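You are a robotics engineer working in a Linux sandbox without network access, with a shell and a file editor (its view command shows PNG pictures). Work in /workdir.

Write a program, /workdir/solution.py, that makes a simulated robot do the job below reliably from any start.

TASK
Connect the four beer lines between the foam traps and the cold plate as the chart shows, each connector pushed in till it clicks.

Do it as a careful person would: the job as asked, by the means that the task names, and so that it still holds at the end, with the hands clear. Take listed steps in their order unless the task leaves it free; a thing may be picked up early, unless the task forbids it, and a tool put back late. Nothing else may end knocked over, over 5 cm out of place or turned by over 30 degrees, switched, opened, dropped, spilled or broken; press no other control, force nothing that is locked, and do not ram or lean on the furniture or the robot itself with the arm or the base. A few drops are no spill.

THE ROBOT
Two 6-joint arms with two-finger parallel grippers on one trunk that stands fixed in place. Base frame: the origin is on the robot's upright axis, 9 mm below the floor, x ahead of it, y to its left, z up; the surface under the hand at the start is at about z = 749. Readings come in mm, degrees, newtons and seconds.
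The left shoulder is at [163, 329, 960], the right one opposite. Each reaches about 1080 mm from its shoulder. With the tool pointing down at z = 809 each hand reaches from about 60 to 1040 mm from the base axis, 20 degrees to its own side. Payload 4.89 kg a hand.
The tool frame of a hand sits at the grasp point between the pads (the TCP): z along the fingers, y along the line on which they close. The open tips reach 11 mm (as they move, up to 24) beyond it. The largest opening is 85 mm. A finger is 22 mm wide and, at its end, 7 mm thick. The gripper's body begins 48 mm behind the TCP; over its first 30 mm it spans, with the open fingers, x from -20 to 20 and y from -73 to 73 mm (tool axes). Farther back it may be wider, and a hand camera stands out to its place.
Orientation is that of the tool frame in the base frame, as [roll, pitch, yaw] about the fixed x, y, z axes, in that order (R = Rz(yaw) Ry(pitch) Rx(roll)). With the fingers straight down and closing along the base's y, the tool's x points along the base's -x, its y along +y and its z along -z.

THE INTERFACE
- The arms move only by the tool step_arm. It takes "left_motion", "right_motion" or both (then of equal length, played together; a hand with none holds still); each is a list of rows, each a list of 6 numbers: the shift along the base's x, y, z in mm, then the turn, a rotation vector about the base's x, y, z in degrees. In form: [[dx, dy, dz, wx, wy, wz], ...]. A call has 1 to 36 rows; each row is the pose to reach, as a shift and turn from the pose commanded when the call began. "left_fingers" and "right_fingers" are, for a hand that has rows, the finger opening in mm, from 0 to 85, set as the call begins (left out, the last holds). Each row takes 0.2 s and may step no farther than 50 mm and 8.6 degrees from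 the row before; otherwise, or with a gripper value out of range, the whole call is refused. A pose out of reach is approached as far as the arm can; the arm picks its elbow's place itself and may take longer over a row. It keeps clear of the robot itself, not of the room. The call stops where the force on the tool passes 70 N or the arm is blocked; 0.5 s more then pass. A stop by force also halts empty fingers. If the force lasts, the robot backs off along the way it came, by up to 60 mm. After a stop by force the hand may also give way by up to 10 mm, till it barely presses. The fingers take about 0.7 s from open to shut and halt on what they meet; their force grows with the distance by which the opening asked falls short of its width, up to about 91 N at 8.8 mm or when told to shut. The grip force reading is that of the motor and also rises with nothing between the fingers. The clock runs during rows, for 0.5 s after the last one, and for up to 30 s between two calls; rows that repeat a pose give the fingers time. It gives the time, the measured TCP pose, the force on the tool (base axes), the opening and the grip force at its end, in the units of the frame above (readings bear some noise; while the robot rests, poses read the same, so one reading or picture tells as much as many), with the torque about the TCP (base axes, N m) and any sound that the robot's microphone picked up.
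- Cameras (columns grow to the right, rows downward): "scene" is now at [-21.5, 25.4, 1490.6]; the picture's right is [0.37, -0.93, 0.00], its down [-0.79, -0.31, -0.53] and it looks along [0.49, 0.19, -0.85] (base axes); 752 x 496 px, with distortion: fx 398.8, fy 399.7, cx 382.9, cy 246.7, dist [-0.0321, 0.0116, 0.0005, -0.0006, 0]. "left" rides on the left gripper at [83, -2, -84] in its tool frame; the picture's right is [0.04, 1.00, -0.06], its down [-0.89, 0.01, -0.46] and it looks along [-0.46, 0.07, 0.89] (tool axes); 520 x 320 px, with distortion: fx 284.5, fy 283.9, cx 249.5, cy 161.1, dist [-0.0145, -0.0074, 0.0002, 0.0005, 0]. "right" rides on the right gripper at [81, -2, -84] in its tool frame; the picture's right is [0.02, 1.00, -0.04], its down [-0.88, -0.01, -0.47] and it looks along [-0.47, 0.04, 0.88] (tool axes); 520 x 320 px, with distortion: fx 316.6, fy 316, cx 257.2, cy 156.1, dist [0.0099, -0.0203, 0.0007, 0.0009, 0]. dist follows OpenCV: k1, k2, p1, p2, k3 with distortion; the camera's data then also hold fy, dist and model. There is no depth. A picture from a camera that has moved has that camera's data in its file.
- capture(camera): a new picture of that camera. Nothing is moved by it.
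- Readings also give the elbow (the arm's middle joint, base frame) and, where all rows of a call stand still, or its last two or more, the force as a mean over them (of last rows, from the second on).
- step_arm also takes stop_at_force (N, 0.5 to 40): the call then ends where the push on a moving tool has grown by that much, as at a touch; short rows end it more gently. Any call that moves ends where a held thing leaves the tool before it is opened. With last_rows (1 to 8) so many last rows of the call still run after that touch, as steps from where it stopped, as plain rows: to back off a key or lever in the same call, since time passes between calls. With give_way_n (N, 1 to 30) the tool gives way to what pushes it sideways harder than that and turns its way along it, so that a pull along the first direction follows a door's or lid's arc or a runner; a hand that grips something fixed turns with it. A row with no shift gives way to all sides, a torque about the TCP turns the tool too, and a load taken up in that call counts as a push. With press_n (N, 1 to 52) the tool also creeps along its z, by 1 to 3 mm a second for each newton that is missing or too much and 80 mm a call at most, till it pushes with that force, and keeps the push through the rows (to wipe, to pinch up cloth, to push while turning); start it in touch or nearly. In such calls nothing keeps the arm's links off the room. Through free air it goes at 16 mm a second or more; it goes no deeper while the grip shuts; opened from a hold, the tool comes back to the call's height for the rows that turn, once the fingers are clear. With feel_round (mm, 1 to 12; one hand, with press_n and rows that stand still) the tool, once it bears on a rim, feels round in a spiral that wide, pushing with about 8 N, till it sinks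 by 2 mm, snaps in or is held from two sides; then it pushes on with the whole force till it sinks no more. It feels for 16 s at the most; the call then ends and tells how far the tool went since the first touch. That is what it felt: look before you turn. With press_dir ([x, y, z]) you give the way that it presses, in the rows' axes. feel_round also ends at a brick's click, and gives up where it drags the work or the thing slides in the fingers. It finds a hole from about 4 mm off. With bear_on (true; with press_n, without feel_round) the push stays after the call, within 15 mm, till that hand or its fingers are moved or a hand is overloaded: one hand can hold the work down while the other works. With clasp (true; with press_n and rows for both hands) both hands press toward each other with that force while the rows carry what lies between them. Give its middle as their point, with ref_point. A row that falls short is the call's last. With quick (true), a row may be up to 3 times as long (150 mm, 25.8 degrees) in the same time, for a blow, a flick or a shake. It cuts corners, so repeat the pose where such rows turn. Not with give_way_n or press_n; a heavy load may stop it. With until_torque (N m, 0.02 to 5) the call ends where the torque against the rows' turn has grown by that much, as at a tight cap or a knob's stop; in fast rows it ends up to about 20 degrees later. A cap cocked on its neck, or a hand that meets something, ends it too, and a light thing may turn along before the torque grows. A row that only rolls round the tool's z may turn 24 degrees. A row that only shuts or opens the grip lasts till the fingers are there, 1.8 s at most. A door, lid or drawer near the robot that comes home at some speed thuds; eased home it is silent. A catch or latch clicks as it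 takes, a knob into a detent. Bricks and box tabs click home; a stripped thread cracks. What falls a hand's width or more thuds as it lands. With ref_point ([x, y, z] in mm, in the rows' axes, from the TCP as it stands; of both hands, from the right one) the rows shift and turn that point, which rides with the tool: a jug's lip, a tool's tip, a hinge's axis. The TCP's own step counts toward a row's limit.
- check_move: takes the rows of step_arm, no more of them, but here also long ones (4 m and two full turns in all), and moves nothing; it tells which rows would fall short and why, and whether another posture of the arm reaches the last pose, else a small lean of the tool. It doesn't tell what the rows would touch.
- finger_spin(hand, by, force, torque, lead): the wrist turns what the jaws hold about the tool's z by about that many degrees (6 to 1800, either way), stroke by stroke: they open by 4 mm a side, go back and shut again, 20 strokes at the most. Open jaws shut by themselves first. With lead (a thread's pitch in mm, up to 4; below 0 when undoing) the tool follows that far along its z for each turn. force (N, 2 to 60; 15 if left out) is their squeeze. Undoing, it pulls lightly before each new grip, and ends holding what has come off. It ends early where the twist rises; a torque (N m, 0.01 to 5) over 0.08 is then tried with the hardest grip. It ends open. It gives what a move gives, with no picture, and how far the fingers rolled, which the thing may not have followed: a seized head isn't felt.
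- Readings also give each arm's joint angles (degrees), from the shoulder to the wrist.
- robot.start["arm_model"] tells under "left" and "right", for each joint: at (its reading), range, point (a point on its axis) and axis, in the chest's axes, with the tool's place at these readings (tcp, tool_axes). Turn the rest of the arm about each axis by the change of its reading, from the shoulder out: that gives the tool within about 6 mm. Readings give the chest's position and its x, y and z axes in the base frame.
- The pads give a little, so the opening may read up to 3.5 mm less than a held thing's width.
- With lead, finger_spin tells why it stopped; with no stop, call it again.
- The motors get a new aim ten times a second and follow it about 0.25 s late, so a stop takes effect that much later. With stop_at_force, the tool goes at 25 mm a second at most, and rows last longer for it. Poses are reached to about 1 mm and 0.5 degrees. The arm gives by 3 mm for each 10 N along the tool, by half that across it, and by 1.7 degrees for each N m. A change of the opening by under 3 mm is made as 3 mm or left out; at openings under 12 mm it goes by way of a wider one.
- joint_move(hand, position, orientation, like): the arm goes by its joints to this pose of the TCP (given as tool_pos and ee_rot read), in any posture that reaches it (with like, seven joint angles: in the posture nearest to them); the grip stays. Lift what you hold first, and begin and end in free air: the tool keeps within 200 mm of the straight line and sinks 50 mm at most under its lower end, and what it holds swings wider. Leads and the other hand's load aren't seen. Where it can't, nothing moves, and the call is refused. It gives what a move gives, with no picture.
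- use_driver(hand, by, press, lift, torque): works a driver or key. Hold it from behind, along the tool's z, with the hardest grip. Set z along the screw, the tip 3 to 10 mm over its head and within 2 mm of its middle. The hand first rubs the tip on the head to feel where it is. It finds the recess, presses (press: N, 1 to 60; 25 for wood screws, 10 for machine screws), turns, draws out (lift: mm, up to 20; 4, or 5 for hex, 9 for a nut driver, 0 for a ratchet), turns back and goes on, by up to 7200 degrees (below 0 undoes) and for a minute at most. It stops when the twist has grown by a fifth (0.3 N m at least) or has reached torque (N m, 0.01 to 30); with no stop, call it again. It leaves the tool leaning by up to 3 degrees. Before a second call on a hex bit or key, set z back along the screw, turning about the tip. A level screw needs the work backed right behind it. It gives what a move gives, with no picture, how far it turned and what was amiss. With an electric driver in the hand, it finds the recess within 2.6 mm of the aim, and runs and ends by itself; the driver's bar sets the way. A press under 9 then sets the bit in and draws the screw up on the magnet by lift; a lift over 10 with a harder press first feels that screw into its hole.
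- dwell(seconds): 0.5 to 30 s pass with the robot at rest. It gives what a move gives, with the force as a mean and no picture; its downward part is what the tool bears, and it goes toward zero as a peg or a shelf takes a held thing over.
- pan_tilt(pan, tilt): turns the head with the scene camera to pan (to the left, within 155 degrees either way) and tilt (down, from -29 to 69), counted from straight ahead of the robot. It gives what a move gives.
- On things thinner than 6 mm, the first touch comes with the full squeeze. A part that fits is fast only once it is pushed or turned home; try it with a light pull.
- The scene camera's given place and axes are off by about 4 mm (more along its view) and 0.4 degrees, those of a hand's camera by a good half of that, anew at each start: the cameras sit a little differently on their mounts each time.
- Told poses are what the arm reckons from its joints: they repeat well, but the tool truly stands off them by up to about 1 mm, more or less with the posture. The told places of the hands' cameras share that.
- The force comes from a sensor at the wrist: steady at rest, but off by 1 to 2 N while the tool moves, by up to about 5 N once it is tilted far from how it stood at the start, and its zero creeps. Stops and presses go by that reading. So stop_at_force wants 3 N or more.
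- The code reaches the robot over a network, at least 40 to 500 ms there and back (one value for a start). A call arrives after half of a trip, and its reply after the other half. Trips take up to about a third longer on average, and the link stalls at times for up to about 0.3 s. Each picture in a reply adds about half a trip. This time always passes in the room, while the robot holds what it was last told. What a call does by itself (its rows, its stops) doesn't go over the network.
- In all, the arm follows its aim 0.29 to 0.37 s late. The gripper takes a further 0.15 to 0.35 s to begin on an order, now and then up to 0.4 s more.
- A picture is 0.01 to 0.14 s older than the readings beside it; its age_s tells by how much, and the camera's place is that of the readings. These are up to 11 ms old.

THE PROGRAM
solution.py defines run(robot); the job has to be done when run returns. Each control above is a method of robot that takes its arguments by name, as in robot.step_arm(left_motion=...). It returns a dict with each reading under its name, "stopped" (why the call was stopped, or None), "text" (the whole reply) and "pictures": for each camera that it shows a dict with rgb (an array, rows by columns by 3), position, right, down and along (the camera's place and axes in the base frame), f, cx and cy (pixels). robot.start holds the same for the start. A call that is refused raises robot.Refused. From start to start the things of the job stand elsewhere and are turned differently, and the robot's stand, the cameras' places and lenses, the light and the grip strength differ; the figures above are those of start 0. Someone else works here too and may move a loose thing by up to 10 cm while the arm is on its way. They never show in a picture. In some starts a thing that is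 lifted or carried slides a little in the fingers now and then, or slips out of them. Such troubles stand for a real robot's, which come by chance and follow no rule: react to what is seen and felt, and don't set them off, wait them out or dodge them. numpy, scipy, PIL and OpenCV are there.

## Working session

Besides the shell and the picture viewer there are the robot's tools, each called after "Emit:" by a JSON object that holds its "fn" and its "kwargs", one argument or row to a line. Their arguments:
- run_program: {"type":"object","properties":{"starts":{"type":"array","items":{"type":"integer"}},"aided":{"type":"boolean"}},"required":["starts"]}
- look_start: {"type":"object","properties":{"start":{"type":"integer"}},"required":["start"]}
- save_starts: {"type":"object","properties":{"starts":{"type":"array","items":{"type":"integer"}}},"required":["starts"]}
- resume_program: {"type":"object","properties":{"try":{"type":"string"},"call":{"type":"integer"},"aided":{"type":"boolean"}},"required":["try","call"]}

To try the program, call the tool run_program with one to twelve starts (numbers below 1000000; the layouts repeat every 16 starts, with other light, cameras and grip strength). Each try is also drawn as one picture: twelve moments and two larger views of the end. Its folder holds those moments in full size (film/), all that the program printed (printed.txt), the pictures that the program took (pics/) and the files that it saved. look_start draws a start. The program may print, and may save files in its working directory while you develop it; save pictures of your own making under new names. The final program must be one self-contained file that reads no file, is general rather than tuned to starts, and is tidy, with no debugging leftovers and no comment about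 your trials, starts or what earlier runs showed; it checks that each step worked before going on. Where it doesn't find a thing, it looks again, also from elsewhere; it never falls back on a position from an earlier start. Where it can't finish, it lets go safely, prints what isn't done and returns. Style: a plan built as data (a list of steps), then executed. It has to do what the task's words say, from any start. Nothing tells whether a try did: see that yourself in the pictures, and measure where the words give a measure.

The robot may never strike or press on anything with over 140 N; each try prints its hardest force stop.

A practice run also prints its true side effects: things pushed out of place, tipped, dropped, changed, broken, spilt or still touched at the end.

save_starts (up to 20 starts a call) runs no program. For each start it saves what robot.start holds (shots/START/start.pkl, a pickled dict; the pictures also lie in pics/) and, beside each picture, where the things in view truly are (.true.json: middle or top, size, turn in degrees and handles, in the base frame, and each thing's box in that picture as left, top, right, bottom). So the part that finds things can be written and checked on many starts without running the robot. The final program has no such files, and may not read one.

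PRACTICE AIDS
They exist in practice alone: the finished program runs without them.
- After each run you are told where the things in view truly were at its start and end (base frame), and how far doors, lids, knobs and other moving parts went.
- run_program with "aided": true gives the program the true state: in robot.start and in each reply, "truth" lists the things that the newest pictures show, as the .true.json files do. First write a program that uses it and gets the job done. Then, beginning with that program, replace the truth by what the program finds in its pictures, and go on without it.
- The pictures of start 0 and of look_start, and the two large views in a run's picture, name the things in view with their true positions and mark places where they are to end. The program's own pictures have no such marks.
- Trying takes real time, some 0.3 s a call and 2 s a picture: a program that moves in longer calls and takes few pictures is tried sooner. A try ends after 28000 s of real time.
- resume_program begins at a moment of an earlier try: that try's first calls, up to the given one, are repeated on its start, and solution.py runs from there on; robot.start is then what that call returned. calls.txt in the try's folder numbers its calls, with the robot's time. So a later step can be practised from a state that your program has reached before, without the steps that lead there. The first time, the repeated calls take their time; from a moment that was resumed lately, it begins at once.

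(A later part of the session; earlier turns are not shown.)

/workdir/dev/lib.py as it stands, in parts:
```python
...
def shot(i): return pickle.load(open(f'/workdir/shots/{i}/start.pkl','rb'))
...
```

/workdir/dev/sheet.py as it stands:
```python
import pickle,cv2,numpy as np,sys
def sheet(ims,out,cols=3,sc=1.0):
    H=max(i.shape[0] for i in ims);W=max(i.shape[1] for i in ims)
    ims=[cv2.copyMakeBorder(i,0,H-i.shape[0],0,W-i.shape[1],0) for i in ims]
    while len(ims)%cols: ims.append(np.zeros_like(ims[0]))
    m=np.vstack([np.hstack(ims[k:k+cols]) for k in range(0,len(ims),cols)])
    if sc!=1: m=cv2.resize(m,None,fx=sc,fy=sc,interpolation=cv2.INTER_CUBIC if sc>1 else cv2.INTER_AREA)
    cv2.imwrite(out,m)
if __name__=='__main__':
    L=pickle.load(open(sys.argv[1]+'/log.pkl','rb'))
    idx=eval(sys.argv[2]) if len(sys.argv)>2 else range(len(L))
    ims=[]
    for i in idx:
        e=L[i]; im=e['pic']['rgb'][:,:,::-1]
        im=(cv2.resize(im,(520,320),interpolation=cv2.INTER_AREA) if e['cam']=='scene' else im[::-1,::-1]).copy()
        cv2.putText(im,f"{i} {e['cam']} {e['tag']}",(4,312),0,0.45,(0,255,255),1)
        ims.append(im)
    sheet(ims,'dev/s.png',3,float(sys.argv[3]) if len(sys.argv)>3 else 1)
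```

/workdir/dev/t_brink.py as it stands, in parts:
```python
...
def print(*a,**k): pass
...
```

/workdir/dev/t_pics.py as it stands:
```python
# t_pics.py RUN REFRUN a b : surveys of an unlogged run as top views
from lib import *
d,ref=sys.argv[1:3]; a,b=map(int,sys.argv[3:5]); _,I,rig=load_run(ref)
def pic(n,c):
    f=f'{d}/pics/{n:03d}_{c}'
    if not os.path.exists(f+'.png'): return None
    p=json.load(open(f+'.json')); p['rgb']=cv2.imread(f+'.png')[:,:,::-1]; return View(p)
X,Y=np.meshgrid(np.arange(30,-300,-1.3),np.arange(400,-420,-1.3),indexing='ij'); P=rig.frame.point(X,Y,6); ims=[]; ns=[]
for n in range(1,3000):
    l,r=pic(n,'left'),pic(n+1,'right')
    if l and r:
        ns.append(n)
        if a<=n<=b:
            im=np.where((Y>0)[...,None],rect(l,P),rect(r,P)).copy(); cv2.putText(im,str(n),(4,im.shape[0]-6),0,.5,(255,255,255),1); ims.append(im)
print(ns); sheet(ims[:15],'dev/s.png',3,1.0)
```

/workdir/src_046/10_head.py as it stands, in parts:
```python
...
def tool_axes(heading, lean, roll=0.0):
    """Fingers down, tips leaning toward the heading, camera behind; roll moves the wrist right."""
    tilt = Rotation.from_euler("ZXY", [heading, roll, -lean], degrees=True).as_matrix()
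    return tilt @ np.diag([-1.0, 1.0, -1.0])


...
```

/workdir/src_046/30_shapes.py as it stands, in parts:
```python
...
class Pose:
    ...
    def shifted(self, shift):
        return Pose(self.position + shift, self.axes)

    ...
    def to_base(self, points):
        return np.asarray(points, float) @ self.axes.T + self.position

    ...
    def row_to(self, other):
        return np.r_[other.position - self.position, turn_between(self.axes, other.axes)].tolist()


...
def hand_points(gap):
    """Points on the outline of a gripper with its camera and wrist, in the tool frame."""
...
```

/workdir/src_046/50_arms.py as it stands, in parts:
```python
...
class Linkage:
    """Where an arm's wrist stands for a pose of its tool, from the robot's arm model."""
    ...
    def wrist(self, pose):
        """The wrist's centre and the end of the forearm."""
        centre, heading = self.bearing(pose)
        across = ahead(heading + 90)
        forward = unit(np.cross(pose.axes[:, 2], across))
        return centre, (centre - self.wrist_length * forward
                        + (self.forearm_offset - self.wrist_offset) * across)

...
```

Emit:
{"fn": "run_program", "kwargs": {
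  "starts": [118,120,121,122,123,124,125,126,127]
}}

```text
start 118: the program ran to its end; ended at 721 s after 474 calls; force stops 0; side effects: none; picture: runs/046_start118/film.png
truly, at the start (base frame, mm): 
truly, at the end (base frame, mm): 
All four lines are connected as the chart shows.

start 120: the program ran to its end; ended at 1176 s after 809 calls; force stops 1, the hardest at 70 N; side effects: none; picture: runs/046_start120/film.png
truly, at the start (base frame, mm): red beer line middle [424.0, 174.0, 736.0]; red connector middle [413.0, 418.0, 739.0], turned 0.0 degrees; red connector middle [424.0, -52.0, 742.0], turned 7.0 degrees; yellow beer line middle [323.0, 260.0, 735.0]; yellow connector middle [305.0, 503.0, 739.0], turned 174.0 degrees; yellow connector middle [397.0, 30.0, 739.0], turned 18.0 degrees; blue beer line middle [368.0, 179.0, 737.0]; blue connector middle [345.0, 415.0, 739.0], turned 18.0 degrees; blue connector middle [312.0, -57.0, 739.0], turned 154.0 degrees; white beer line middle [249.0, 175.0, 735.0]; white connector middle [256.0, 420.0, 739.0], turned -179.0 degrees; white connector middle [236.0, -71.0, 739.0], turned -8.0 degrees; line chart middle [686.0, 169.0, 873.0], turned -90.0 degrees; whisky box middle [399.0, -200.0, 749.0], turned -90.0 degrees; whisky box middle [329.0, -201.0, 749.0], turned -87.0 degrees; tweed purse middle [588.0, -217.0, 743.0]
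truly, at the end (base frame, mm): red beer line middle [338.0, 241.0, 755.0]; red connector middle [430.0, 389.0, 770.0], turned 90.0 degrees; red connector middle [436.0, 80.0, 770.0], turned 98.0 degrees; yellow beer line middle [312.0, 222.0, 751.0]; yellow connector middle [431.0, 340.0, 770.0], turned 99.0 degrees; yellow connector middle [435.0, 129.0, 770.0], turned -69.0 degrees; blue beer line middle [332.0, 127.0, 749.0]; blue connector middle [432.0, 291.0, 770.0], turned -95.0 degrees; blue connector middle [438.0, -18.0, 770.0], turned -80.0 degrees; white beer line middle [314.0, 146.0, 758.0]; white connector middle [433.0, 242.0, 770.0], turned -88.0 degrees; white connector middle [437.0, 31.0, 770.0], turned -89.0 degrees; whisky box middle [329.0, -201.0, 749.0], turned -87.0 degrees; whisky box middle [399.0, -200.0, 749.0], turned -90.0 degrees; whisky box middle [259.0, -203.0, 749.0], turned -89.0 degrees; shortbread box middle [479.0, -250.0, 750.0], turned -91.0 degrees
Trying again: could not take the red line's connector for ALE: the fingers stand 0 mm apart, 0 mm above their place
Trying again: could not take the red line's connector for ALE: the fingers stand 4 mm apart, 0 mm above their place
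Trying again: could not take the white line's connector for socket 3: the fingers stand 21 mm apart, 10 mm above their place
Trying again: the right hand did not arrive (None)
Trying again: could not take the white line's connector for socket 3: the fingers stand 20 mm apart, 11 mm above their place
Trying again: the right hand did not arrive (None)
Trying again: could not take the white line's connector for socket 3: the fingers stand 20 mm apart, 10 mm above their place
Trying again: the right hand did not arrive (None)
Trying again: could not take the white line's connector for socket 3: the fingers stand 20 mm apart, 10 mm above their place
Trying again: the right hand did not arrive (None)
All four lines are connected as the chart shows.

start 121: the program ran to its end; ended at 761 s after 496 calls; force stops 0; side effects: none; picture: runs/046_start121/film.png
truly, at the start (base frame, mm): red beer line middle [761.0, 45.0, 753.0]; red connector middle [799.0, 286.0, 755.0], turned -7.0 degrees; red connector middle [743.0, -196.0, 755.0], turned -178.0 degrees; yellow beer line middle [718.0, 80.0, 751.0]; yellow connector middle [728.0, 320.0, 755.0], turned 2.0 degrees; yellow connector middle [646.0, -152.0, 755.0], turned 154.0 degrees; blue beer line middle [834.0, 27.0, 751.0]; blue connector middle [910.0, 260.0, 755.0], turned 159.0 degrees; blue connector middle [789.0, -211.0, 755.0], turned 178.0 degrees; white beer line middle [792.0, 78.0, 751.0]; white connector middle [869.0, 309.0, 755.0], turned 168.0 degrees; white connector middle [689.0, -144.0, 755.0], turned -36.0 degrees; whisky box middle [706.0, -309.0, 765.0], turned -97.0 degrees; whisky box middle [631.0, -348.0, 765.0], turned -103.0 degrees; whisky box middle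 [777.0, -336.0, 765.0], turned -98.0 degrees; shortbread box middle [862.0, -314.0, 765.0], turned -92.0 degrees
truly, at the end (base frame, mm): red beer line middle [781.0, 108.0, 766.0]; red connector middle [907.0, 253.0, 785.0], turned -102.0 degrees; red connector middle [862.0, -50.0, 785.0], turned -95.0 degrees; yellow beer line middle [773.0, 85.0, 771.0]; yellow connector middle [900.0, 207.0, 785.0], turned -164.0 degrees; yellow connector middle [869.0, -3.0, 785.0], turned 18.0 degrees; blue beer line middle [770.0, 33.0, 768.0]; blue connector middle [893.0, 160.0, 785.0], turned 78.0 degrees; blue connector middle [847.0, -144.0, 785.0], turned 84.0 degrees; white beer line middle [756.0, 33.0, 768.0]; white connector middle [885.0, 113.0, 786.0], turned -85.0 degrees; white connector middle [854.0, -97.0, 786.0], turned -78.0 degrees; whisky box middle [706.0, -309.0, 765.0], turned -97.0 degrees; whisky box middle [777.0, -336.0, 765.0], turned -98.0 degrees; shortbread box middle [862.0, -314.0, 765.0], turned -92.0 degrees; whisky box middle [631.0, -348.0, 765.0], turned -103.0 degrees
All four lines are connected as the chart shows.

start 122: the program ran to its end; ended at 1034 s after 704 calls; force stops 0; side effects: none; picture: runs/046_start122/film.png
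truly, at the start (base frame, mm): red beer line middle [458.0, 234.0, 739.0]; red connector middle [486.0, 476.0, 743.0], turned -139.0 degrees; red connector middle [418.0, -8.0, 743.0], turned -8.0 degrees; yellow beer line middle [300.0, 237.0, 718.0]; yellow connector middle [339.0, 469.0, 746.0], turned -37.0 degrees; yellow connector middle [305.0, -2.0, 743.0], turned -171.0 degrees; blue beer line middle [480.0, 248.0, 743.0]; blue connector middle [522.0, 487.0, 743.0], turned 17.0 degrees; blue connector middle [436.0, 7.0, 743.0], turned 174.0 degrees; white beer line middle [503.0, 204.0, 741.0]; white connector middle [468.0, 445.0, 744.0], turned 42.0 degrees; white connector middle [493.0, -42.0, 743.0], turned 171.0 degrees; shortbread box middle [555.0, -148.0, 755.0], turned -116.0 degrees; whisky box middle [463.0, -179.0, 753.0], turned -98.0 degrees; whisky box middle [397.0, -134.0, 753.0], turned -88.0 degrees; tweed purse middle [688.0, -170.0, 747.0]
truly, at the end (base frame, mm): red beer line middle [452.0, 251.0, 758.0]; red connector middle [575.0, 401.0, 775.0], turned 96.0 degrees; red connector middle [538.0, 94.0, 775.0], turned 46.0 degrees; yellow beer line middle [442.0, 248.0, 760.0]; yellow connector middle [569.0, 352.0, 775.0], turned 92.0 degrees; yellow connector middle [544.0, 143.0, 775.0], turned 81.0 degrees; blue beer line middle [456.0, 168.0, 753.0]; blue connector middle [563.0, 302.0, 775.0], turned -105.0 degrees; blue connector middle [526.0, -5.0, 775.0], turned 73.0 degrees; white beer line middle [444.0, 127.0, 764.0]; white connector middle [557.0, 252.0, 775.0], turned -97.0 degrees; white connector middle [532.0, 44.0, 775.0], turned -96.0 degrees; whisky box middle [397.0, -134.0, 753.0], turned -88.0 degrees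; shortbread box middle [555.0, -148.0, 755.0], turned -116.0 degrees; whisky box middle [463.0, -179.0, 753.0], turned -98.0 degrees; whisky box middle [318.0, -220.0, 753.0], turned -60.0 degrees
Trying again: could not take the red line's connector for socket 2: it is not there
Trying again: could not take the red line's connector for socket 2: it is not there
Trying again: could not push home the yellow line's connector for PALE: could not ease the pin in: the pin sticks 5 mm deep
All four lines are connected as the chart shows.

start 123: the program ran to its end; ended at 692 s after 443 calls; force stops 0; side effects: none; picture: runs/046_start123/film.png
truly, at the start (base frame, mm): red beer line middle [410.0, 326.0, 754.0]; red connector middle [383.0, 567.0, 758.0], turned -169.0 degrees; red connector middle [400.0, 81.0, 758.0], turned 175.0 degrees; yellow beer line middle [331.0, 356.0, 754.0]; yellow connector middle [289.0, 118.0, 758.0], turned 156.0 degrees; blue beer line middle [457.0, 284.0, 754.0]; blue connector middle [431.0, 528.0, 758.0], turned -172.0 degrees; blue connector middle [497.0, 43.0, 758.0], turned -11.0 degrees; white beer line middle [377.0, 289.0, 754.0]; white connector middle [327.0, 524.0, 758.0], turned 19.0 degrees; white connector middle [370.0, 46.0, 758.0], turned 175.0 degrees; shortbread box middle [603.0, -93.0, 767.0], turned -44.0 degrees; tweed purse middle [688.0, -41.0, 761.0]; whisky box middle [510.0, -133.0, 767.0], turned -82.0 degrees; line chart middle [751.0, 272.0, 892.0], turned -83.0 degrees; whisky box middle [432.0, -118.0, 767.0], turned -83.0 degrees
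truly, at the end (base frame, mm): red beer line middle [401.0, 304.0, 769.0]; red connector middle [486.0, 478.0, 789.0], turned 114.0 degrees; red connector middle [517.0, 171.0, 788.0], turned -30.0 degrees; yellow beer line middle [382.0, 302.0, 771.0]; yellow connector middle [491.0, 430.0, 789.0], turned 100.0 degrees; yellow connector middle [512.0, 219.0, 789.0], turned 80.0 degrees; blue beer line middle [409.0, 210.0, 771.0]; blue connector middle [495.0, 381.0, 789.0], turned 138.0 degrees; blue connector middle [527.0, 75.0, 789.0], turned -81.0 degrees; white beer line middle [393.0, 205.0, 770.0]; white connector middle [500.0, 333.0, 789.0], turned 151.0 degrees; white connector middle [522.0, 123.0, 789.0], turned 18.0 degrees; whisky box middle [432.0, -118.0, 767.0], turned -83.0 degrees; whisky box middle [510.0, -133.0, 767.0], turned -82.0 degrees; shortbread box middle [603.0, -93.0, 767.0], turned -44.0 degrees; whisky box middle [368.0, -155.0, 767.0], turned -80.0 degrees
truly, parts that move: brown carton left bottom flap turns from 90 (shut) to 0 (open) degrees: 0 at the start, 0 to 0 on the way, 0 at the end
All four lines are connected as the chart shows.

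start 124: the program ran to its end; ended at 755 s after 511 calls; force stops 0; side effects: none; picture: runs/046_start124/film.png
truly, at the start (base frame, mm): red beer line middle [499.0, 131.0, 734.0]; red connector middle [529.0, 373.0, 738.0], turned 170.0 degrees; red connector middle [523.0, -107.0, 738.0], turned -173.0 degrees; yellow beer line middle [387.0, 166.0, 734.0]; yellow connector middle [309.0, 389.0, 738.0], turned 30.0 degrees; yellow connector middle [400.0, -77.0, 738.0], turned 180.0 degrees; blue beer line middle [453.0, 164.0, 734.0]; blue connector middle [482.0, 407.0, 738.0], turned 174.0 degrees; blue connector middle [440.0, -76.0, 738.0], turned 177.0 degrees; white beer line middle [445.0, 214.0, 736.0]; white connector middle [403.0, 452.0, 738.0], turned 19.0 degrees; white connector middle [467.0, -29.0, 738.0], turned -173.0 degrees; whisky box middle [496.0, -216.0, 749.0], turned -89.0 degrees; shortbread box middle [592.0, -226.0, 750.0], turned -101.0 degrees; whisky box middle [431.0, -194.0, 749.0], turned -88.0 degrees; tweed purse middle [738.0, -189.0, 743.0]
truly, at the end (base frame, mm): red beer line middle [443.0, 221.0, 752.0]; red connector middle [537.0, 394.0, 769.0], turned -89.0 degrees; red connector middle [542.0, 87.0, 769.0], turned -87.0 degrees; yellow beer line middle [419.0, 228.0, 754.0]; yellow connector middle [538.0, 346.0, 769.0], turned 97.0 degrees; yellow connector middle [541.0, 134.0, 769.0], turned -76.0 degrees; blue beer line middle [439.0, 144.0, 748.0]; blue connector middle [539.0, 298.0, 769.0], turned 112.0 degrees; blue connector middle [543.0, -9.0, 769.0], turned -83.0 degrees; white beer line middle [427.0, 169.0, 751.0]; white connector middle [539.0, 251.0, 769.0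], turned -92.0 degrees; white connector middle [543.0, 39.0, 769.0], turned -86.0 degrees; whisky box middle [431.0, -194.0, 749.0], turned -88.0 degrees; whisky box middle [361.0, -195.0, 749.0], turned -90.0 degrees; whisky box middle [496.0, -216.0, 749.0], turned -89.0 degrees; shortbread box middle [592.0, -226.0, 750.0], turned -101.0 degrees
All four lines are connected as the chart shows.

start 125: the program ran to its end; ended at 675 s after 486 calls; force stops 0; side effects: none; picture: runs/046_start125/film.png
truly, at the start (base frame, mm): red beer line middle [772.0, 125.0, 740.0]; red connector middle [864.0, 351.0, 739.0], turned 138.0 degrees; red connector middle [685.0, -104.0, 739.0], turned 148.0 degrees; yellow beer line middle [660.0, 104.0, 735.0]; yellow connector middle [745.0, 332.0, 739.0], turned 163.0 degrees; yellow connector middle [551.0, -116.0, 739.0], turned -32.0 degrees; blue beer line middle [790.0, 44.0, 735.0]; blue connector middle [914.0, 249.0, 739.0], turned 160.0 degrees; blue connector middle [638.0, -147.0, 739.0], turned -38.0 degrees; white beer line middle [720.0, 33.0, 737.0]; white connector middle [849.0, 243.0, 739.0], turned 140.0 degrees; white connector middle [602.0, -184.0, 739.0], turned -28.0 degrees; whisky box middle [597.0, -295.0, 749.0], turned -122.0 degrees; shortbread box middle [665.0, -336.0, 748.0], turned -119.0 degrees; whisky box middle [537.0, -259.0, 749.0], turned -119.0 degrees; whisky box middle [477.0, -223.0, 749.0], turned -121.0 degrees
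truly, at the end (base frame, mm): red beer line middle [762.0, 101.0, 753.0]; red connector middle [936.0, 189.0, 771.0], turned 65.0 degrees; red connector middle [777.0, -76.0, 771.0], turned -119.0 degrees; yellow beer line middle [748.0, 80.0, 755.0]; yellow connector middle [911.0, 146.0, 770.0], turned 120.0 degrees; yellow connector middle [802.0, -34.0, 771.0], turned -71.0 degrees; blue beer line middle [717.0, 24.0, 748.0]; blue connector middle [885.0, 103.0, 771.0], turned -118.0 degrees; blue connector middle [725.0, -162.0, 771.0], turned -118.0 degrees; white beer line middle [726.0, 55.0, 758.0]; white connector middle [859.0, 61.0, 770.0], turned 56.0 degrees; white connector middle [751.0, -119.0, 771.0], turned 60.0 degrees; whisky box middle [537.0, -259.0, 749.0], turned -119.0 degrees; whisky box middle [597.0, -295.0, 749.0], turned -122.0 degrees; whisky box middle [477.0, -223.0, 749.0], turned -121.0 degrees; shortbread box middle [665.0, -336.0, 748.0], turned -119.0 degrees
All four lines are connected as the chart shows.

start 126: the program ran to its end; ended at 724 s after 472 calls; force stops 0; side effects: none; picture: runs/046_start126/film.png
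truly, at the start (base frame, mm): red beer line middle [810.0, 168.0, 747.0]; red connector middle [798.0, 415.0, 751.0], turned 178.0 degrees; red connector middle [849.0, -75.0, 751.0], turned -169.0 degrees; yellow beer line middle [676.0, 209.0, 747.0]; yellow connector middle [679.0, 452.0, 751.0], turned -151.0 degrees; yellow connector middle [624.0, -31.0, 751.0], turned 163.0 degrees; blue beer line middle [806.0, 148.0, 749.0]; blue connector middle [858.0, 388.0, 751.0], turned 158.0 degrees; blue connector middle [783.0, -97.0, 751.0], turned -3.0 degrees; white beer line middle [738.0, 165.0, 747.0]; white connector middle [757.0, 409.0, 751.0], turned -180.0 degrees; white connector middle [699.0, -78.0, 751.0], turned -20.0 degrees; whisky box middle [658.0, -237.0, 762.0], turned -94.0 degrees; whisky box middle [728.0, -241.0, 762.0], turned -92.0 degrees; whisky box middle [798.0, -245.0, 762.0], turned -95.0 degrees; brown carton left bottom flap middle [686.0, -418.0, 751.0], turned to 0.0 degrees (shut 90.0, open 0.0)
truly, at the end (base frame, mm): red beer line middle [762.0, 182.0, 762.0]; red connector middle [873.0, 342.0, 783.0], turned 96.0 degrees; red connector middle [855.0, 33.0, 783.0], turned 80.0 degrees; yellow beer line middle [742.0, 183.0, 767.0]; yellow connector middle [870.0, 292.0, 782.0], turned 98.0 degrees; yellow connector middle [858.0, 83.0, 783.0], turned 55.0 degrees; blue beer line middle [754.0, 86.0, 765.0]; blue connector middle [867.0, 242.0, 783.0], turned 145.0 degrees; blue connector middle [850.0, -67.0, 783.0], turned 81.0 degrees; white beer line middle [746.0, 123.0, 766.0]; white connector middle [864.0, 193.0, 783.0], turned 106.0 degrees; white connector middle [853.0, -17.0, 783.0], turned -1.0 degrees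; whisky box middle [728.0, -241.0, 762.0], turned -92.0 degrees; whisky box middle [658.0, -237.0, 762.0], turned -94.0 degrees; whisky box middle [798.0, -245.0, 762.0], turned -95.0 degrees; shortbread box middle [899.0, -210.0, 761.0], turned -120.0 degrees
truly, parts that move: brown carton left bottom flap turns from 90 (shut) to 0 (open) degrees: 0 at the start, 0 to 0 on the way, 0 at the end
All four lines are connected as the chart shows.

start 127: the program ran to its end; ended at 728 s after 481 calls; force stops 0; side effects: none; picture: runs/046_start127/film.png
truly, at the start (base frame, mm): red beer line middle [361.0, 207.0, 745.0]; red connector middle [429.0, 443.0, 749.0], turned 157.0 degrees; red connector middle [333.0, -35.0, 749.0], turned -180.0 degrees; yellow beer line middle [317.0, 225.0, 745.0]; yellow connector middle [325.0, 470.0, 749.0], turned -177.0 degrees; yellow connector middle [318.0, -19.0, 749.0], turned -3.0 degrees; blue beer line middle [487.0, 176.0, 747.0]; blue connector middle [493.0, 421.0, 749.0], turned -2.0 degrees; blue connector middle [493.0, -67.0, 749.0], turned -177.0 degrees; white beer line middle [463.0, 282.0, 747.0]; white connector middle [445.0, 526.0, 749.0], turned -1.0 degrees; white connector middle [501.0, 39.0, 749.0], turned 179.0 degrees; tweed purse middle [668.0, -141.0, 753.0]; shortbread box middle [563.0, -200.0, 758.0], turned -88.0 degrees; line chart middle [782.0, 172.0, 868.0], turned -73.0 degrees; whisky box middle [495.0, -221.0, 758.0], turned -87.0 degrees
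truly, at the end (base frame, mm): red beer line middle [423.0, 227.0, 762.0]; red connector middle [525.0, 386.0, 779.0], turned -90.0 degrees; red connector middle [527.0, 79.0, 779.0], turned -90.0 degrees; yellow beer line middle [406.0, 221.0, 761.0]; yellow connector middle [525.0, 339.0, 779.0], turned 95.0 degrees; yellow connector middle [527.0, 126.0, 779.0], turned -52.0 degrees; blue beer line middle [424.0, 130.0, 760.0]; blue connector middle [525.0, 291.0, 779.0], turned -90.0 degrees; blue connector middle [528.0, -16.0, 779.0], turned -88.0 degrees; white beer line middle [407.0, 127.0, 761.0]; white connector middle [525.0, 244.0, 779.0], turned -94.0 degrees; white connector middle [527.0, 32.0, 779.0], turned -88.0 degrees; whisky box middle [357.0, -174.0, 758.0], turned -93.0 degrees; whisky box middle [418.0, -213.0, 758.0], turned -90.0 degrees; whisky box middle [495.0, -221.0, 758.0], turned -87.0 degrees; shortbread box middle [563.0, -200.0, 758.0], turned -88.0 degrees
All four lines are connected as the chart shows.
```

```bash
cd /workdir && export PYTHONPATH=dev:$PYTHONPATH && python3 dev/t_pics.py runs/046_start120 runs/038_start104 200 2000 && python3 - <<'E'
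import cv2,numpy as np
a=cv2.imread('/workdir/dev/s.png'); cv2.imwrite('/workdir/dev/s.png',cv2.resize(a,None,fx=.8,fy=.8,interpolation=cv2.INTER_AREA))
cv2.imwrite('/workdir/dev/s2.png',np.vstack([cv2.imread(f'/workdir/runs/{r}/film.png')[600:] for r in ('046_start118','039_start116')]))
E
```

```text
[73, 106, 128, 153, 183, 282, 389, 412, 509, 530, 550, 570, 597, 648, 701, 726, 753, 775, 868]
```

View /workdir/dev/s.png

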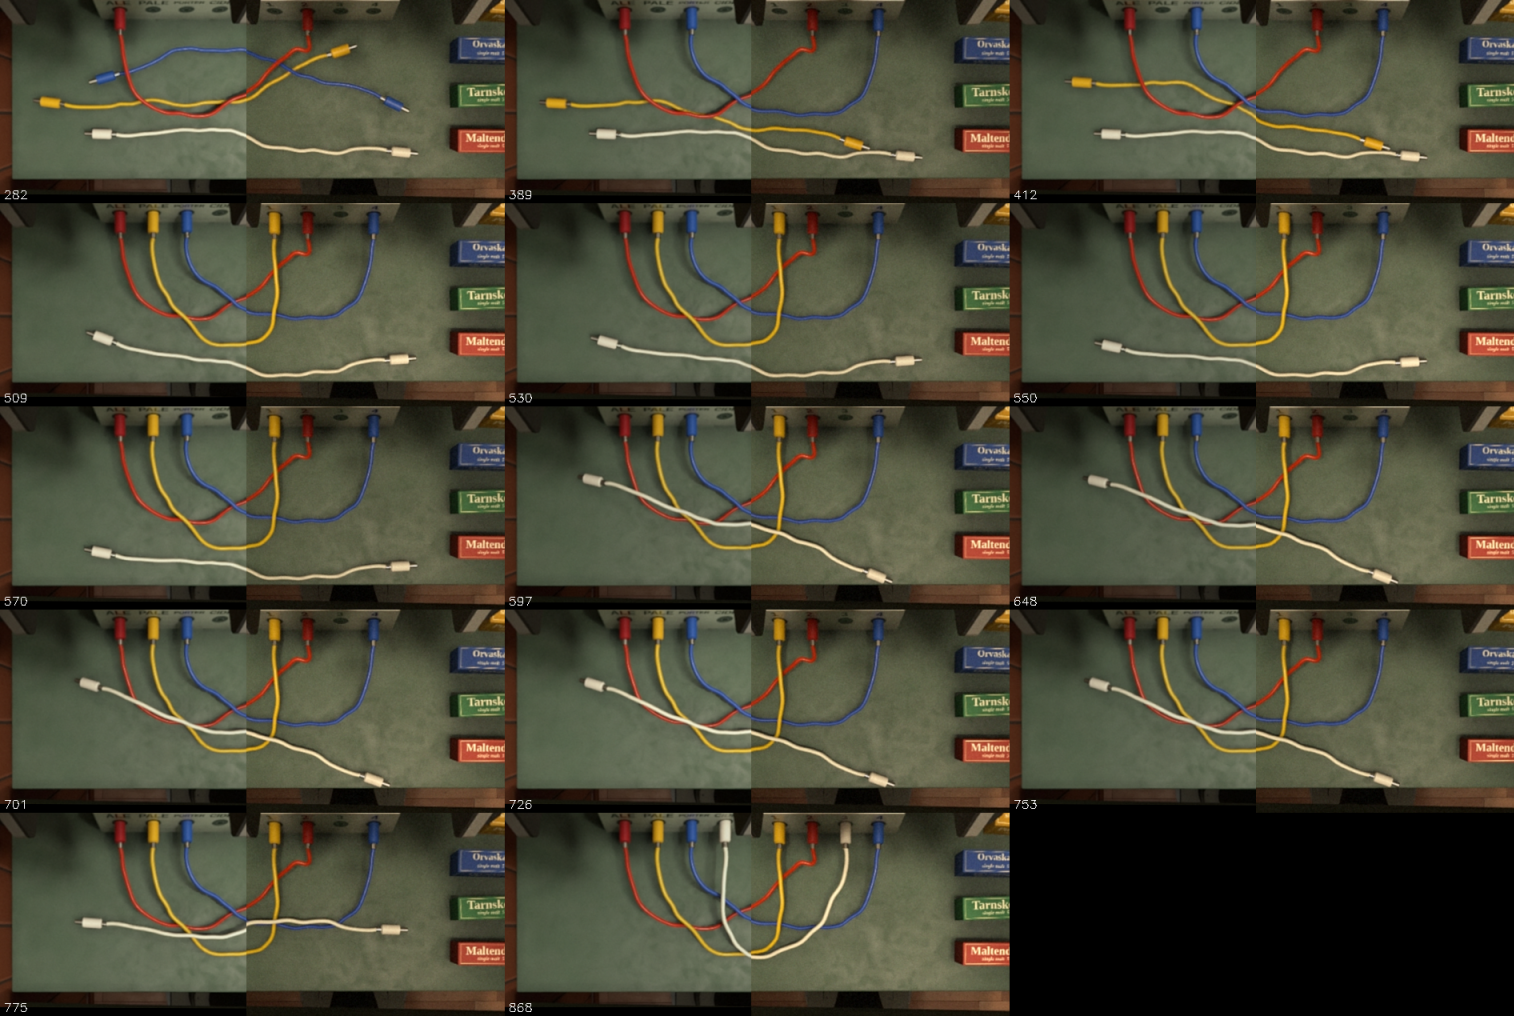

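View /workdir/dev/s2.png

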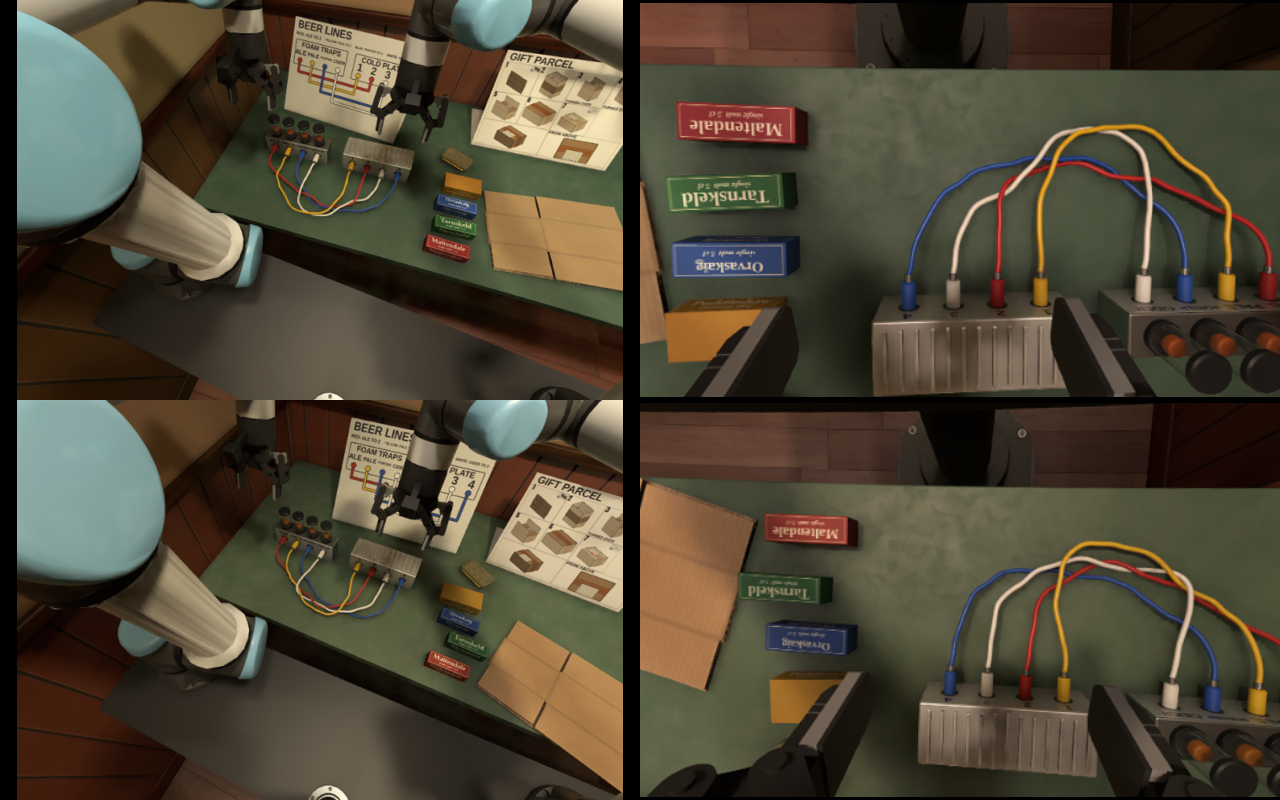

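```bash
cd /workdir && python3 - <<'E'
import glob,os
d='runs/046_start120'
C=[l.split() for l in open(d+'/calls.txt')]
P=sorted(os.path.basename(f) for f in glob.glob(d+'/pics/*.png'))[3:]
caps=[c for c in C if c[3]=='capture']; print(len(P),len(caps))
m={c[0]:p for c,p in zip(caps,P)}
on=False;out=[]
for c in C:
    p=m.get(c[0],'')
    if p.startswith('597'): on=True
    if p.startswith('649'): break
    if on: out.append(f"{c[0]}:{c[1]}:{p[:-4] or c[3][:5]}")
print(' '.join(out))
E
sed -n 1,57p src/50_arms.py; grep -n -A16 "def hand_points" src/*.py
```

```text
90 90
544:794.4:597_left 545:794.6:598_right 546:795.5:check 547:799.6:step_ 548:799.8:601_left 549:800.7:check 550:803.0:step_ 551:803.2:604_left 552:804.0:check 553:806.1:step_ 554:807.8:step_ 555:809.7:step_ 556:811.2:step_ 557:813.7:step_ 558:814.6:step_ 559:815.9:step_ 560:816.8:step_ 561:817.7:step_ 562:817.9:check 563:823.4:step_ 564:823.5:617_right 565:824.1:check 566:825.9:step_ 567:826.0:620_right 568:826.6:check 569:828.3:step_ 570:830.0:step_ 571:831.0:step_ 572:831.9:step_ 573:832.8:step_ 574:833.9:step_ 575:835.4:step_ 576:836.3:step_ 577:837.2:step_ 578:838.7:step_ 579:839.6:step_ 580:840.6:step_ 581:844.5:step_ 582:845.8:step_ 583:846.7:step_ 584:850.5:step_ 585:850.6:check 586:854.1:step_ 587:855.6:step_ 588:855.8:check 589:860.3:step_ 590:862.0:step_ 591:862.1:check 592:863.4:step_ 593:864.9:step_ 594:865.0:648_left
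# ---------------------------------------------------------------------------------------- arms

STIFFNESS = 3.0  # newtons for each mm by which an arm is held back


class Linkage:
    """Where an arm's wrist stands for a pose of its tool, from the robot's arm model."""

    def __init__(self, model, chest):
        points = np.array(model["point"]) + chest
        tcp, tool_z = np.array(model["tcp"]) + chest, np.array(model["tool_axes"][2])
        self.base = points[0]
        self.shoulder = np.r_[points[0, :2], points[1, 2]]
        self.hand_length = (tcp - points[5]) @ tool_z
        centre = tcp - self.hand_length * tool_z
        self.wrist_length = np.linalg.norm(centre - points[5])
        across = np.array(model["axis"][1])
        across *= np.sign(across @ np.cross(UP, centre - self.base))
        self.wrist_offset = (centre - self.base) @ across
        self.forearm_offset = (points[4] - self.base) @ across
        self.length = sum(np.linalg.norm(np.cross(points[b] - points[a], across))
                          for a, b in ((1, 3), (3, 4)))

    def bearing(self, pose):
        """The wrist's centre, and the heading of the upright plane in which the arm bends."""
        centre = pose.position - self.hand_length * pose.axes[:, 2]
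        radius = max(np.hypot(*(centre - self.base)[:2]), abs(self.wrist_offset))
        offset = np.degrees(np.arcsin(self.wrist_offset / radius))
        return centre, heading_of(centre - self.base) - offset

    def wrist(self, pose):
        """The wrist's centre and the end of the forearm."""
        centre, heading = self.bearing(pose)
        across = ahead(heading + 90)
        forward = unit(np.cross(pose.axes[:, 2], across))
        return centre, (centre - self.wrist_length * forward
                        + (self.forearm_offset - self.wrist_offset) * across)

    def reaches(self, pose):
        """Neither folded against its own base, nor stretched straight, nor twisted to its stop."""
        centre, forearm = self.wrist(pose)
        twist = wrap(heading_of(pose.axes[:, 1]) - 90) - self.bearing(pose)[1]
        return (np.hypot(*(centre - self.base)[:2]) > 228
                and np.linalg.norm(centre - self.shoulder) > 290
                and np.linalg.norm(forearm - self.base) < self.length - 6 and abs(twist) < 168)


def nearest_on(path, pose):
    """The pose on a path that lies nearest to a pose."""
    weights, nearest = np.array([1, 1, 1, 0.3, 0.3, 0.3]), []
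    for first, second in zip(path, path[1:]):
        leg, offset = weights * first.row_to(second), weights * first.row_to(pose)
        share = np.clip(offset @ leg / (leg @ leg + 1e-9), 0, 1)
        nearest.append((np.linalg.norm(offset - share * leg), first.toward(second, share)))
    return min(nearest, key=lambda pair: pair[0])[1]


src/30_shapes.py:54:def hand_points(gap):
src/30_shapes.py-55-    """Points on the outline of a gripper with its camera and wrist, in the tool frame."""
src/30_shapes.py-56-    body = [box_points((-20, -65, -78), (20, 65, -62), (4, 9, 2)),
src/30_shapes.py-57-            box_points((68, -18, -112), (102, 18, -72), (3, 3, 3))]
src/30_shapes.py-58-    rings = [radius * ahead(angle) + z * UP for angle in range(0, 360, 20)
src/30_shapes.py-59-             for radius, z in ((42, -85), (42, -115), (48, -145), (48, -180))]
src/30_shapes.py-60-    return np.vstack([finger_points(gap, -1), finger_points(gap, 1)] + body + rings)
src/30_shapes.py-61-
src/30_shapes.py-62-
src/30_shapes.py-63-class Rig:
src/30_shapes.py-64-    """The two blocks. Its frame lies on the table between them, in the plane of their faces."""
src/30_shapes.py-65-
src/30_shapes.py-66-    def __init__(self, traps, plate):
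src/30_shapes.py-67-        self.rows = {"left": traps, "right": plate}
src/30_shapes.py-68-        self.scale = (traps.pitch + plate.pitch) / (2 * SOCKET_PITCH)
src/30_shapes.py-69-        middle = (traps.middle + plate.middle) / 2
src/30_shapes.py-70-        self.table = middle[2] - self.scale * SOCKET_HEIGHT
```

```bash
cd /workdir && cp solution.py /tmp/final_046.py && cat > solution.py <<'E'
def brief(r):
    print(r['stopped'], r['right_tool_pos'], r['right_ee_rot'], r['right_ft_force'], r['right_joint angles'], '|', r['text'].split('\nt:')[0][:420].replace('\n',' '))
def run(robot):
    brief(robot.start)
    print(robot.check_move(right_motion=[[0,0,-8,0,0,0],[0,0,-16,0,0,0]])['text'][:500])
    brief(robot.step_arm(right_motion=[[0,0,-3*k,0,0,0] for k in range(1,6)],stop_at_force=7))
    robot.capture(camera='scene'); robot.capture(camera='right')
    robot.pan_tilt(pan=-10,tilt=69); robot.capture(camera='scene')
E
```

```text
(no output)
```

Emit:
{"fn": "resume_program", "kwargs": {
  "try": "046_start120",
  "call": 573
}}

```text
start 120: the program ran to its end; ended at 836 s after 6 calls; force stops 1, the hardest at 70 N; side effects: white line a is still touched; picture: runs/047_start120/film.png
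truly, at the start (base frame, mm): red beer line middle [424.0, 174.0, 736.0]; red connector middle [413.0, 418.0, 739.0], turned 0.0 degrees; red connector middle [424.0, -52.0, 742.0], turned 7.0 degrees; yellow beer line middle [323.0, 260.0, 735.0]; yellow connector middle [305.0, 503.0, 739.0], turned 174.0 degrees; yellow connector middle [397.0, 30.0, 739.0], turned 18.0 degrees; blue beer line middle [368.0, 179.0, 737.0]; blue connector middle [345.0, 415.0, 739.0], turned 18.0 degrees; blue connector middle [312.0, -57.0, 739.0], turned 154.0 degrees; white beer line middle [249.0, 175.0, 735.0]; white connector middle [256.0, 420.0, 739.0], turned -179.0 degrees; white connector middle [236.0, -71.0, 739.0], turned -8.0 degrees; line chart middle [686.0, 169.0, 873.0], turned -90.0 degrees; whisky box middle [399.0, -200.0, 749.0], turned -90.0 degrees; whisky box middle [329.0, -201.0, 749.0], turned -87.0 degrees; tweed purse middle [588.0, -217.0, 743.0]
truly, at the end (base frame, mm): red beer line middle [338.0, 240.0, 751.0]; red connector middle [430.0, 389.0, 770.0], turned 90.0 degrees; yellow beer line middle [313.0, 221.0, 750.0]; yellow connector middle [431.0, 340.0, 770.0], turned 99.0 degrees; yellow connector middle [435.0, 129.0, 770.0], turned -70.0 degrees; blue beer line middle [333.0, 127.0, 749.0]; blue connector middle [432.0, 291.0, 770.0], turned -94.0 degrees; blue connector middle [438.0, -18.0, 770.0], turned -79.0 degrees; white beer line middle [282.0, 208.0, 748.0]; white connector middle [351.0, 444.0, 744.0], turned -27.0 degrees; white connector middle [206.0, -25.0, 739.0], turned 159.0 degrees; whisky box middle [259.0, -203.0, 749.0], turned -89.0 degrees; whisky box middle [329.0, -201.0, 749.0], turned -87.0 degrees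; whisky box middle [399.0, -200.0, 749.0], turned -90.0 degrees; brown carton left top flap middle [390.0, -345.0, 739.0], turned to 0.0 degrees (shut 90.0, open 0.0); brown carton front top flap middle [421.0, -361.0, 733.0], turned to 0.0 degrees (shut 90.0, open 0.0)
truly, parts that move: brown carton left top flap turns from 90 (shut) to 0 (open) degrees: 0 at the start, 0 to 0 on the way, 0 at the end; brown carton front top flap turns from 90 (shut) to 0 (open) degrees: 0 at the start, 0 to 0 on the way, 0 at the end
None [208.4, -16.4, 775.3] [-179.9, 10.8, 69.7] [-0.7, -0.6, 0.7] [53.4, 19.8, 0.0, 127.2, 136.6, 92.9, 163.9] | t: 832.8 left_tool_pos: [350.1, 434.2, 762.1] left_ee_rot: [173.9, 11.1, -105.1] left_ft_force: [-0.8, 0.9, 0.1] left_wrist_torque: [-0.13, -0.08, -0.02] left_finger_gap: 15.1 left_grasp_force: 67.1 left_joint angles: [-19.1, 11.1, 0.0, 155.3, 167.5, 102.6, 56.3] left_elbow: [140.0, 440.2, 1376.7] right_tool_pos: [208.4, -16.4, 775.3] right_ee_rot: [-179.9, 10.8, 69.7] right_ft_force: [-0.7, -0.6, 0.7] right_wrist_to
right hand would fall short: row 1, 2 (row 1: the arm would meet the robot's body; short by 8.0 mm and 0.0 degrees; no clear posture reaches the last pose from here; it does with the tool turned by [5.0, 14.0, -3.0] degrees about the base axes)
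None [208.4, -16.4, 775.3] [-179.9, 10.8, 69.7] [-0.6, -0.1, 0.3] [53.4, 19.8, 0.0, 127.2, 136.6, 92.9, 163.9] | t: 833.8 left_tool_pos: [350.1, 434.2, 762.1] left_ee_rot: [173.9, 11.1, -105.1] left_ft_force: [-0.7, 0.9, -0.2] left_wrist_torque: [-0.13, -0.07, -0.01] left_finger_gap: 15.1 left_grasp_force: 66.3 left_joint angles: [-19.1, 11.1, 0.0, 155.3, 167.5, 102.6, 56.3] left_elbow: [140.0, 440.2, 1376.7] right_tool_pos: [208.4, -16.4, 775.3] right_ee_rot: [-179.9, 10.8, 69.7] right_ft_force: [-0.6, -0.1, 0.3] right_wrist_t
```

```bash
cd /workdir && cp /tmp/final_046.py solution.py; python3 - <<'E'
import cv2,numpy as np,glob
d=sorted(glob.glob('runs/*'))[-1]
ims=[cv2.imread(f) for f in sorted(glob.glob(d+'/pics/*.png'))[-3:]]
cv2.imwrite('dev/s.png',np.hstack([cv2.resize(i,(int(i.shape[1]*400/i.shape[0]),400)) for i in ims]))
E
```

```text
(no output)
```

View /workdir/dev/s.png

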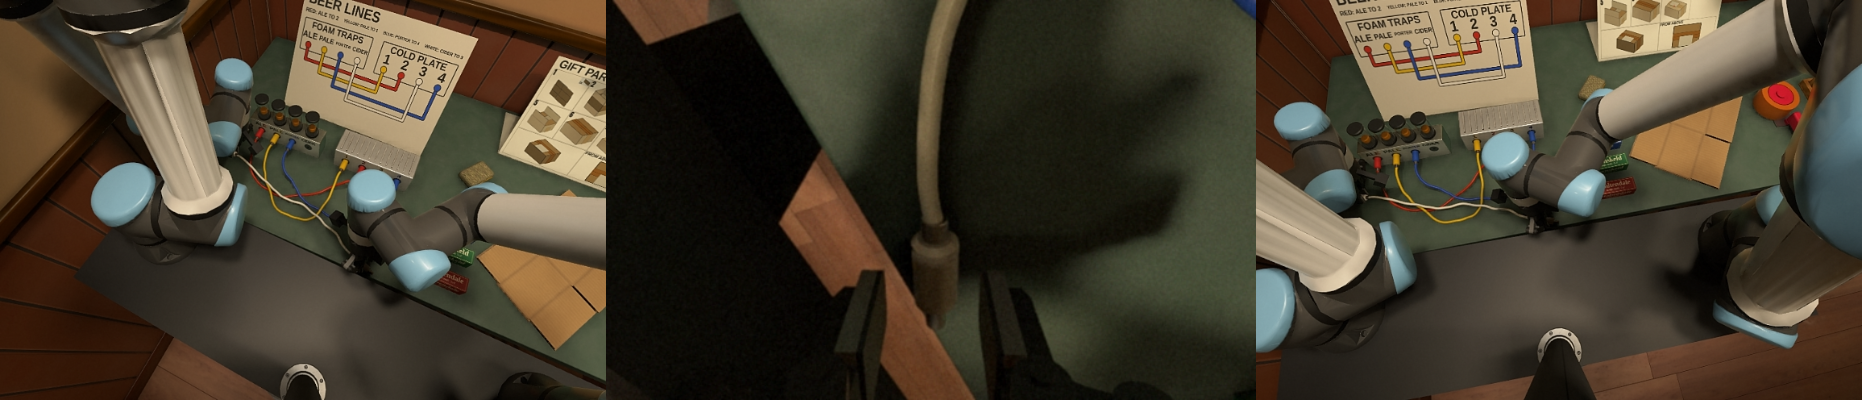

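```bash
cd /workdir && grep -n -B1 -A8 "def tool_axes" src/10_head.py; cp /tmp/final_046.py solution.py && cat >> solution.py <<'E'

import re, pickle
def run(robot):
    s=robot.start
    now=Pose(np.array(s['right_tool_pos']),Rotation.from_euler('xyz',s['right_ee_rot'],degrees=True).as_matrix())
    out=[]
    for y,z,(h,lean,roll) in itertools.product((-110,-60,-10,60,130),(760,800,860),((-90,11,0),(-120,11,0),(-90,11,11),(-90,11,-11),(-45,11,0),(0,11,0),(-90,0,0))):
        ax=tool_axes(h,lean,roll); xs=np.r_[340,np.arange(300,130,-5)]
        rows=[now.row_to(now.shifted([120,30,30]))]+[now.row_to(Pose(np.array([x,y,z],float),ax)) for x in xs]
        t=robot.check_move(right_motion=rows)['text']
        m=re.search(r'row (\d+)',t)
        out.append((y,z,h,lean,roll,xs[int(m[1])-2] if m else None,t[:200]))
    pickle.dump(out,open('beam.pkl','wb'))
E
```

```text
78-
79:def tool_axes(heading, lean, roll=0.0):
80-    """Fingers down, tips leaning toward the heading, camera behind; roll moves the wrist right."""
81-    tilt = Rotation.from_euler("ZXY", [heading, roll, -lean], degrees=True).as_matrix()
82-    return tilt @ np.diag([-1.0, 1.0, -1.0])
83-
84-
85-class View:
86-    """A picture with its camera. A correction is a shift and a turn in the camera's own axes."""
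87-
```

Emit:
{"fn": "resume_program", "kwargs": {
  "try": "046_start120",
  "call": 573
}}

```text
start 120: the program ran to its end; ended at 846 s after 105 calls; force stops 0; side effects: white line a is still touched; picture: runs/048_start120/film.png
truly, at the start (base frame, mm): red beer line middle [424.0, 174.0, 736.0]; red connector middle [413.0, 418.0, 739.0], turned 0.0 degrees; red connector middle [424.0, -52.0, 742.0], turned 7.0 degrees; yellow beer line middle [323.0, 260.0, 735.0]; yellow connector middle [305.0, 503.0, 739.0], turned 174.0 degrees; yellow connector middle [397.0, 30.0, 739.0], turned 18.0 degrees; blue beer line middle [368.0, 179.0, 737.0]; blue connector middle [345.0, 415.0, 739.0], turned 18.0 degrees; blue connector middle [312.0, -57.0, 739.0], turned 154.0 degrees; white beer line middle [249.0, 175.0, 735.0]; white connector middle [256.0, 420.0, 739.0], turned -179.0 degrees; white connector middle [236.0, -71.0, 739.0], turned -8.0 degrees; line chart middle [686.0, 169.0, 873.0], turned -90.0 degrees; whisky box middle [399.0, -200.0, 749.0], turned -90.0 degrees; whisky box middle [329.0, -201.0, 749.0], turned -87.0 degrees; tweed purse middle [588.0, -217.0, 743.0]
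truly, at the end (base frame, mm): red beer line middle [338.0, 240.0, 751.0]; red connector middle [430.0, 389.0, 770.0], turned 90.0 degrees; red connector middle [436.0, 80.0, 770.0], turned 98.0 degrees; yellow beer line middle [313.0, 221.0, 750.0]; yellow connector middle [431.0, 340.0, 770.0], turned 99.0 degrees; yellow connector middle [435.0, 129.0, 770.0], turned -70.0 degrees; blue beer line middle [333.0, 127.0, 749.0]; blue connector middle [432.0, 291.0, 770.0], turned -94.0 degrees; blue connector middle [438.0, -18.0, 770.0], turned -79.0 degrees; white beer line middle [283.0, 208.0, 749.0]; white connector middle [351.0, 443.0, 744.0], turned -27.0 degrees; white connector middle [206.0, -25.0, 739.0], turned 160.0 degrees; whisky box middle [259.0, -203.0, 749.0], turned -89.0 degrees; whisky box middle [329.0, -201.0, 749.0], turned -87.0 degrees; brown carton left top flap middle [390.0, -345.0, 739.0], turned to 0.0 degrees (shut 90.0, open 0.0); brown carton front top flap middle [421.0, -361.0, 733.0], turned to 0.0 degrees (shut 90.0, open 0.0)
truly, parts that move: brown carton left top flap turns from 90 (shut) to 0 (open) degrees: 0 at the start, 0 to 0 on the way, 0 at the end; brown carton front top flap turns from 90 (shut) to 0 (open) degrees: 0 at the start, 0 to 0 on the way, 0 at the end
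```

```bash
cd /workdir && cp /tmp/final_046.py solution.py; PYTHONPATH=dev:$PYTHONPATH python3 - <<'E'
from lib import *
d=sorted(glob.glob('runs/*/beam.pkl'))[-1]; B=pickle.load(open(d,'rb')); S=shot(104)
L=Linkage(S['arm_model']['right'],np.array(S['chest position'])); print(L.hand_length,L.base,L.shoulder)
for k in range(0,len(B),7):
    s=f'{B[k][0]:5d} {B[k][1]}'
    for y,z,h,lean,roll,x,t in B[k:k+7]:
        if x is None: s+='   none          '; continue
        p=Pose(np.array([x,y,z],float),tool_axes(h,lean,roll)); c,f=L.wrist(p); P=p.to_base(hand_points(20))
        s+=f" | {x}{'b' if 'body' in t else '?'} c{c[0]:.0f} f{f[0]:.0f} p{P[P[:,2]>880,0].min():.0f}"
    print(s)
E
```

```text
242.1181599999999 [  59.8 -419.9  959.9] [  59.8 -419.9  959.9]
 -110 760 | 215b c215 f238 p168 | 205b c228 f246 p171 | 225b c180 f214 p145 | 205b c250 f265 p185 | 210b c177 f209 p138 | 185b c139 f175 p104 | 210b c210 f218 p163
 -110 800 | 190b c190 f222 p125 | 190b c213 f236 p131 | 190b c145 f192 p110 | 190b c235 f254 p140 | 185b c152 f193 p86 | 170b c124 f166 p49 | 190b c190 f205 p143
 -110 860   none             none             none             none             none             none             none          
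  -60 760 | 215b c215 f252 p168 | 205b c228 f260 p171 | 225b c180 f227 p145 | 205b c250 f279 p185 | 210b c177 f222 p138 | 185b c139 f189 p104 | 210b c210 f235 p163
  -60 800 | 190b c190 f234 p125 | 190b c213 f249 p131 | 190b c145 f203 p110 | 190b c235 f268 p140 | 185b c152 f205 p86 | 170b c124 f180 p49 | 190b c190 f222 p143
  -60 860   none           | 140? c163 f215 p80   none             none             none             none             none          
  -10 760 | 215b c215 f262 p168 | 205b c228 f271 p171 | 225b c180 f236 p145 | 205b c250 f290 p185 | 210b c177 f232 p138 | 185b c139 f200 p104 | 210b c210 f248 p163
  -10 800 | 190b c190 f244 p125 | 190b c213 f260 p131 | 190b c145 f212 p110 | 190b c235 f279 p140 | 185b c152 f215 p86 | 170b c124 f190 p49 | 190b c190 f235 p143
  -10 860   none           | 170? c193 f246 p110   none             none             none             none             none          
   60 760 | 215b c215 f274 p168 | 220? c243 f295 p186 | 225b c180 f247 p145 | 205b c250 f302 p185 | 210b c177 f243 p138 | 185b c139 f211 p104 | 210b c210 f262 p163
   60 800 | 190b c190 f255 p125 | 220? c243 f295 p161 | 190b c145 f221 p110 | 190b c235 f291 p140 | 185b c152 f225 p86 | 170b c124 f200 p49 | 190b c190 f248 p143
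   60 860   none           | 220? c243 f295 p160   none             none             none             none             none          
  130 760 | 215b c215 f283 p168 | 265? c288 f340 p231 | 230b c185 f259 p150 | 205b c250 f312 p185 | 210b c177 f252 p138 | 185b c139 f219 p104 | 210b c210 f273 p163
  130 800 | 190b c190 f263 p125 | 265? c288 f340 p206 | 200? c155 f235 p120 | 190b c235 f300 p140 | 185b c152 f232 p86 | 170b c124 f207 p49 | 190b c190 f258 p143
  130 860 | 180? c180 f256 p115 | 265? c288 f340 p205 | 195? c150 f232 p115 | 165? c210 f280 p112 | 215? c182 f255 p116   none           | 170? c170 f242 p105
```

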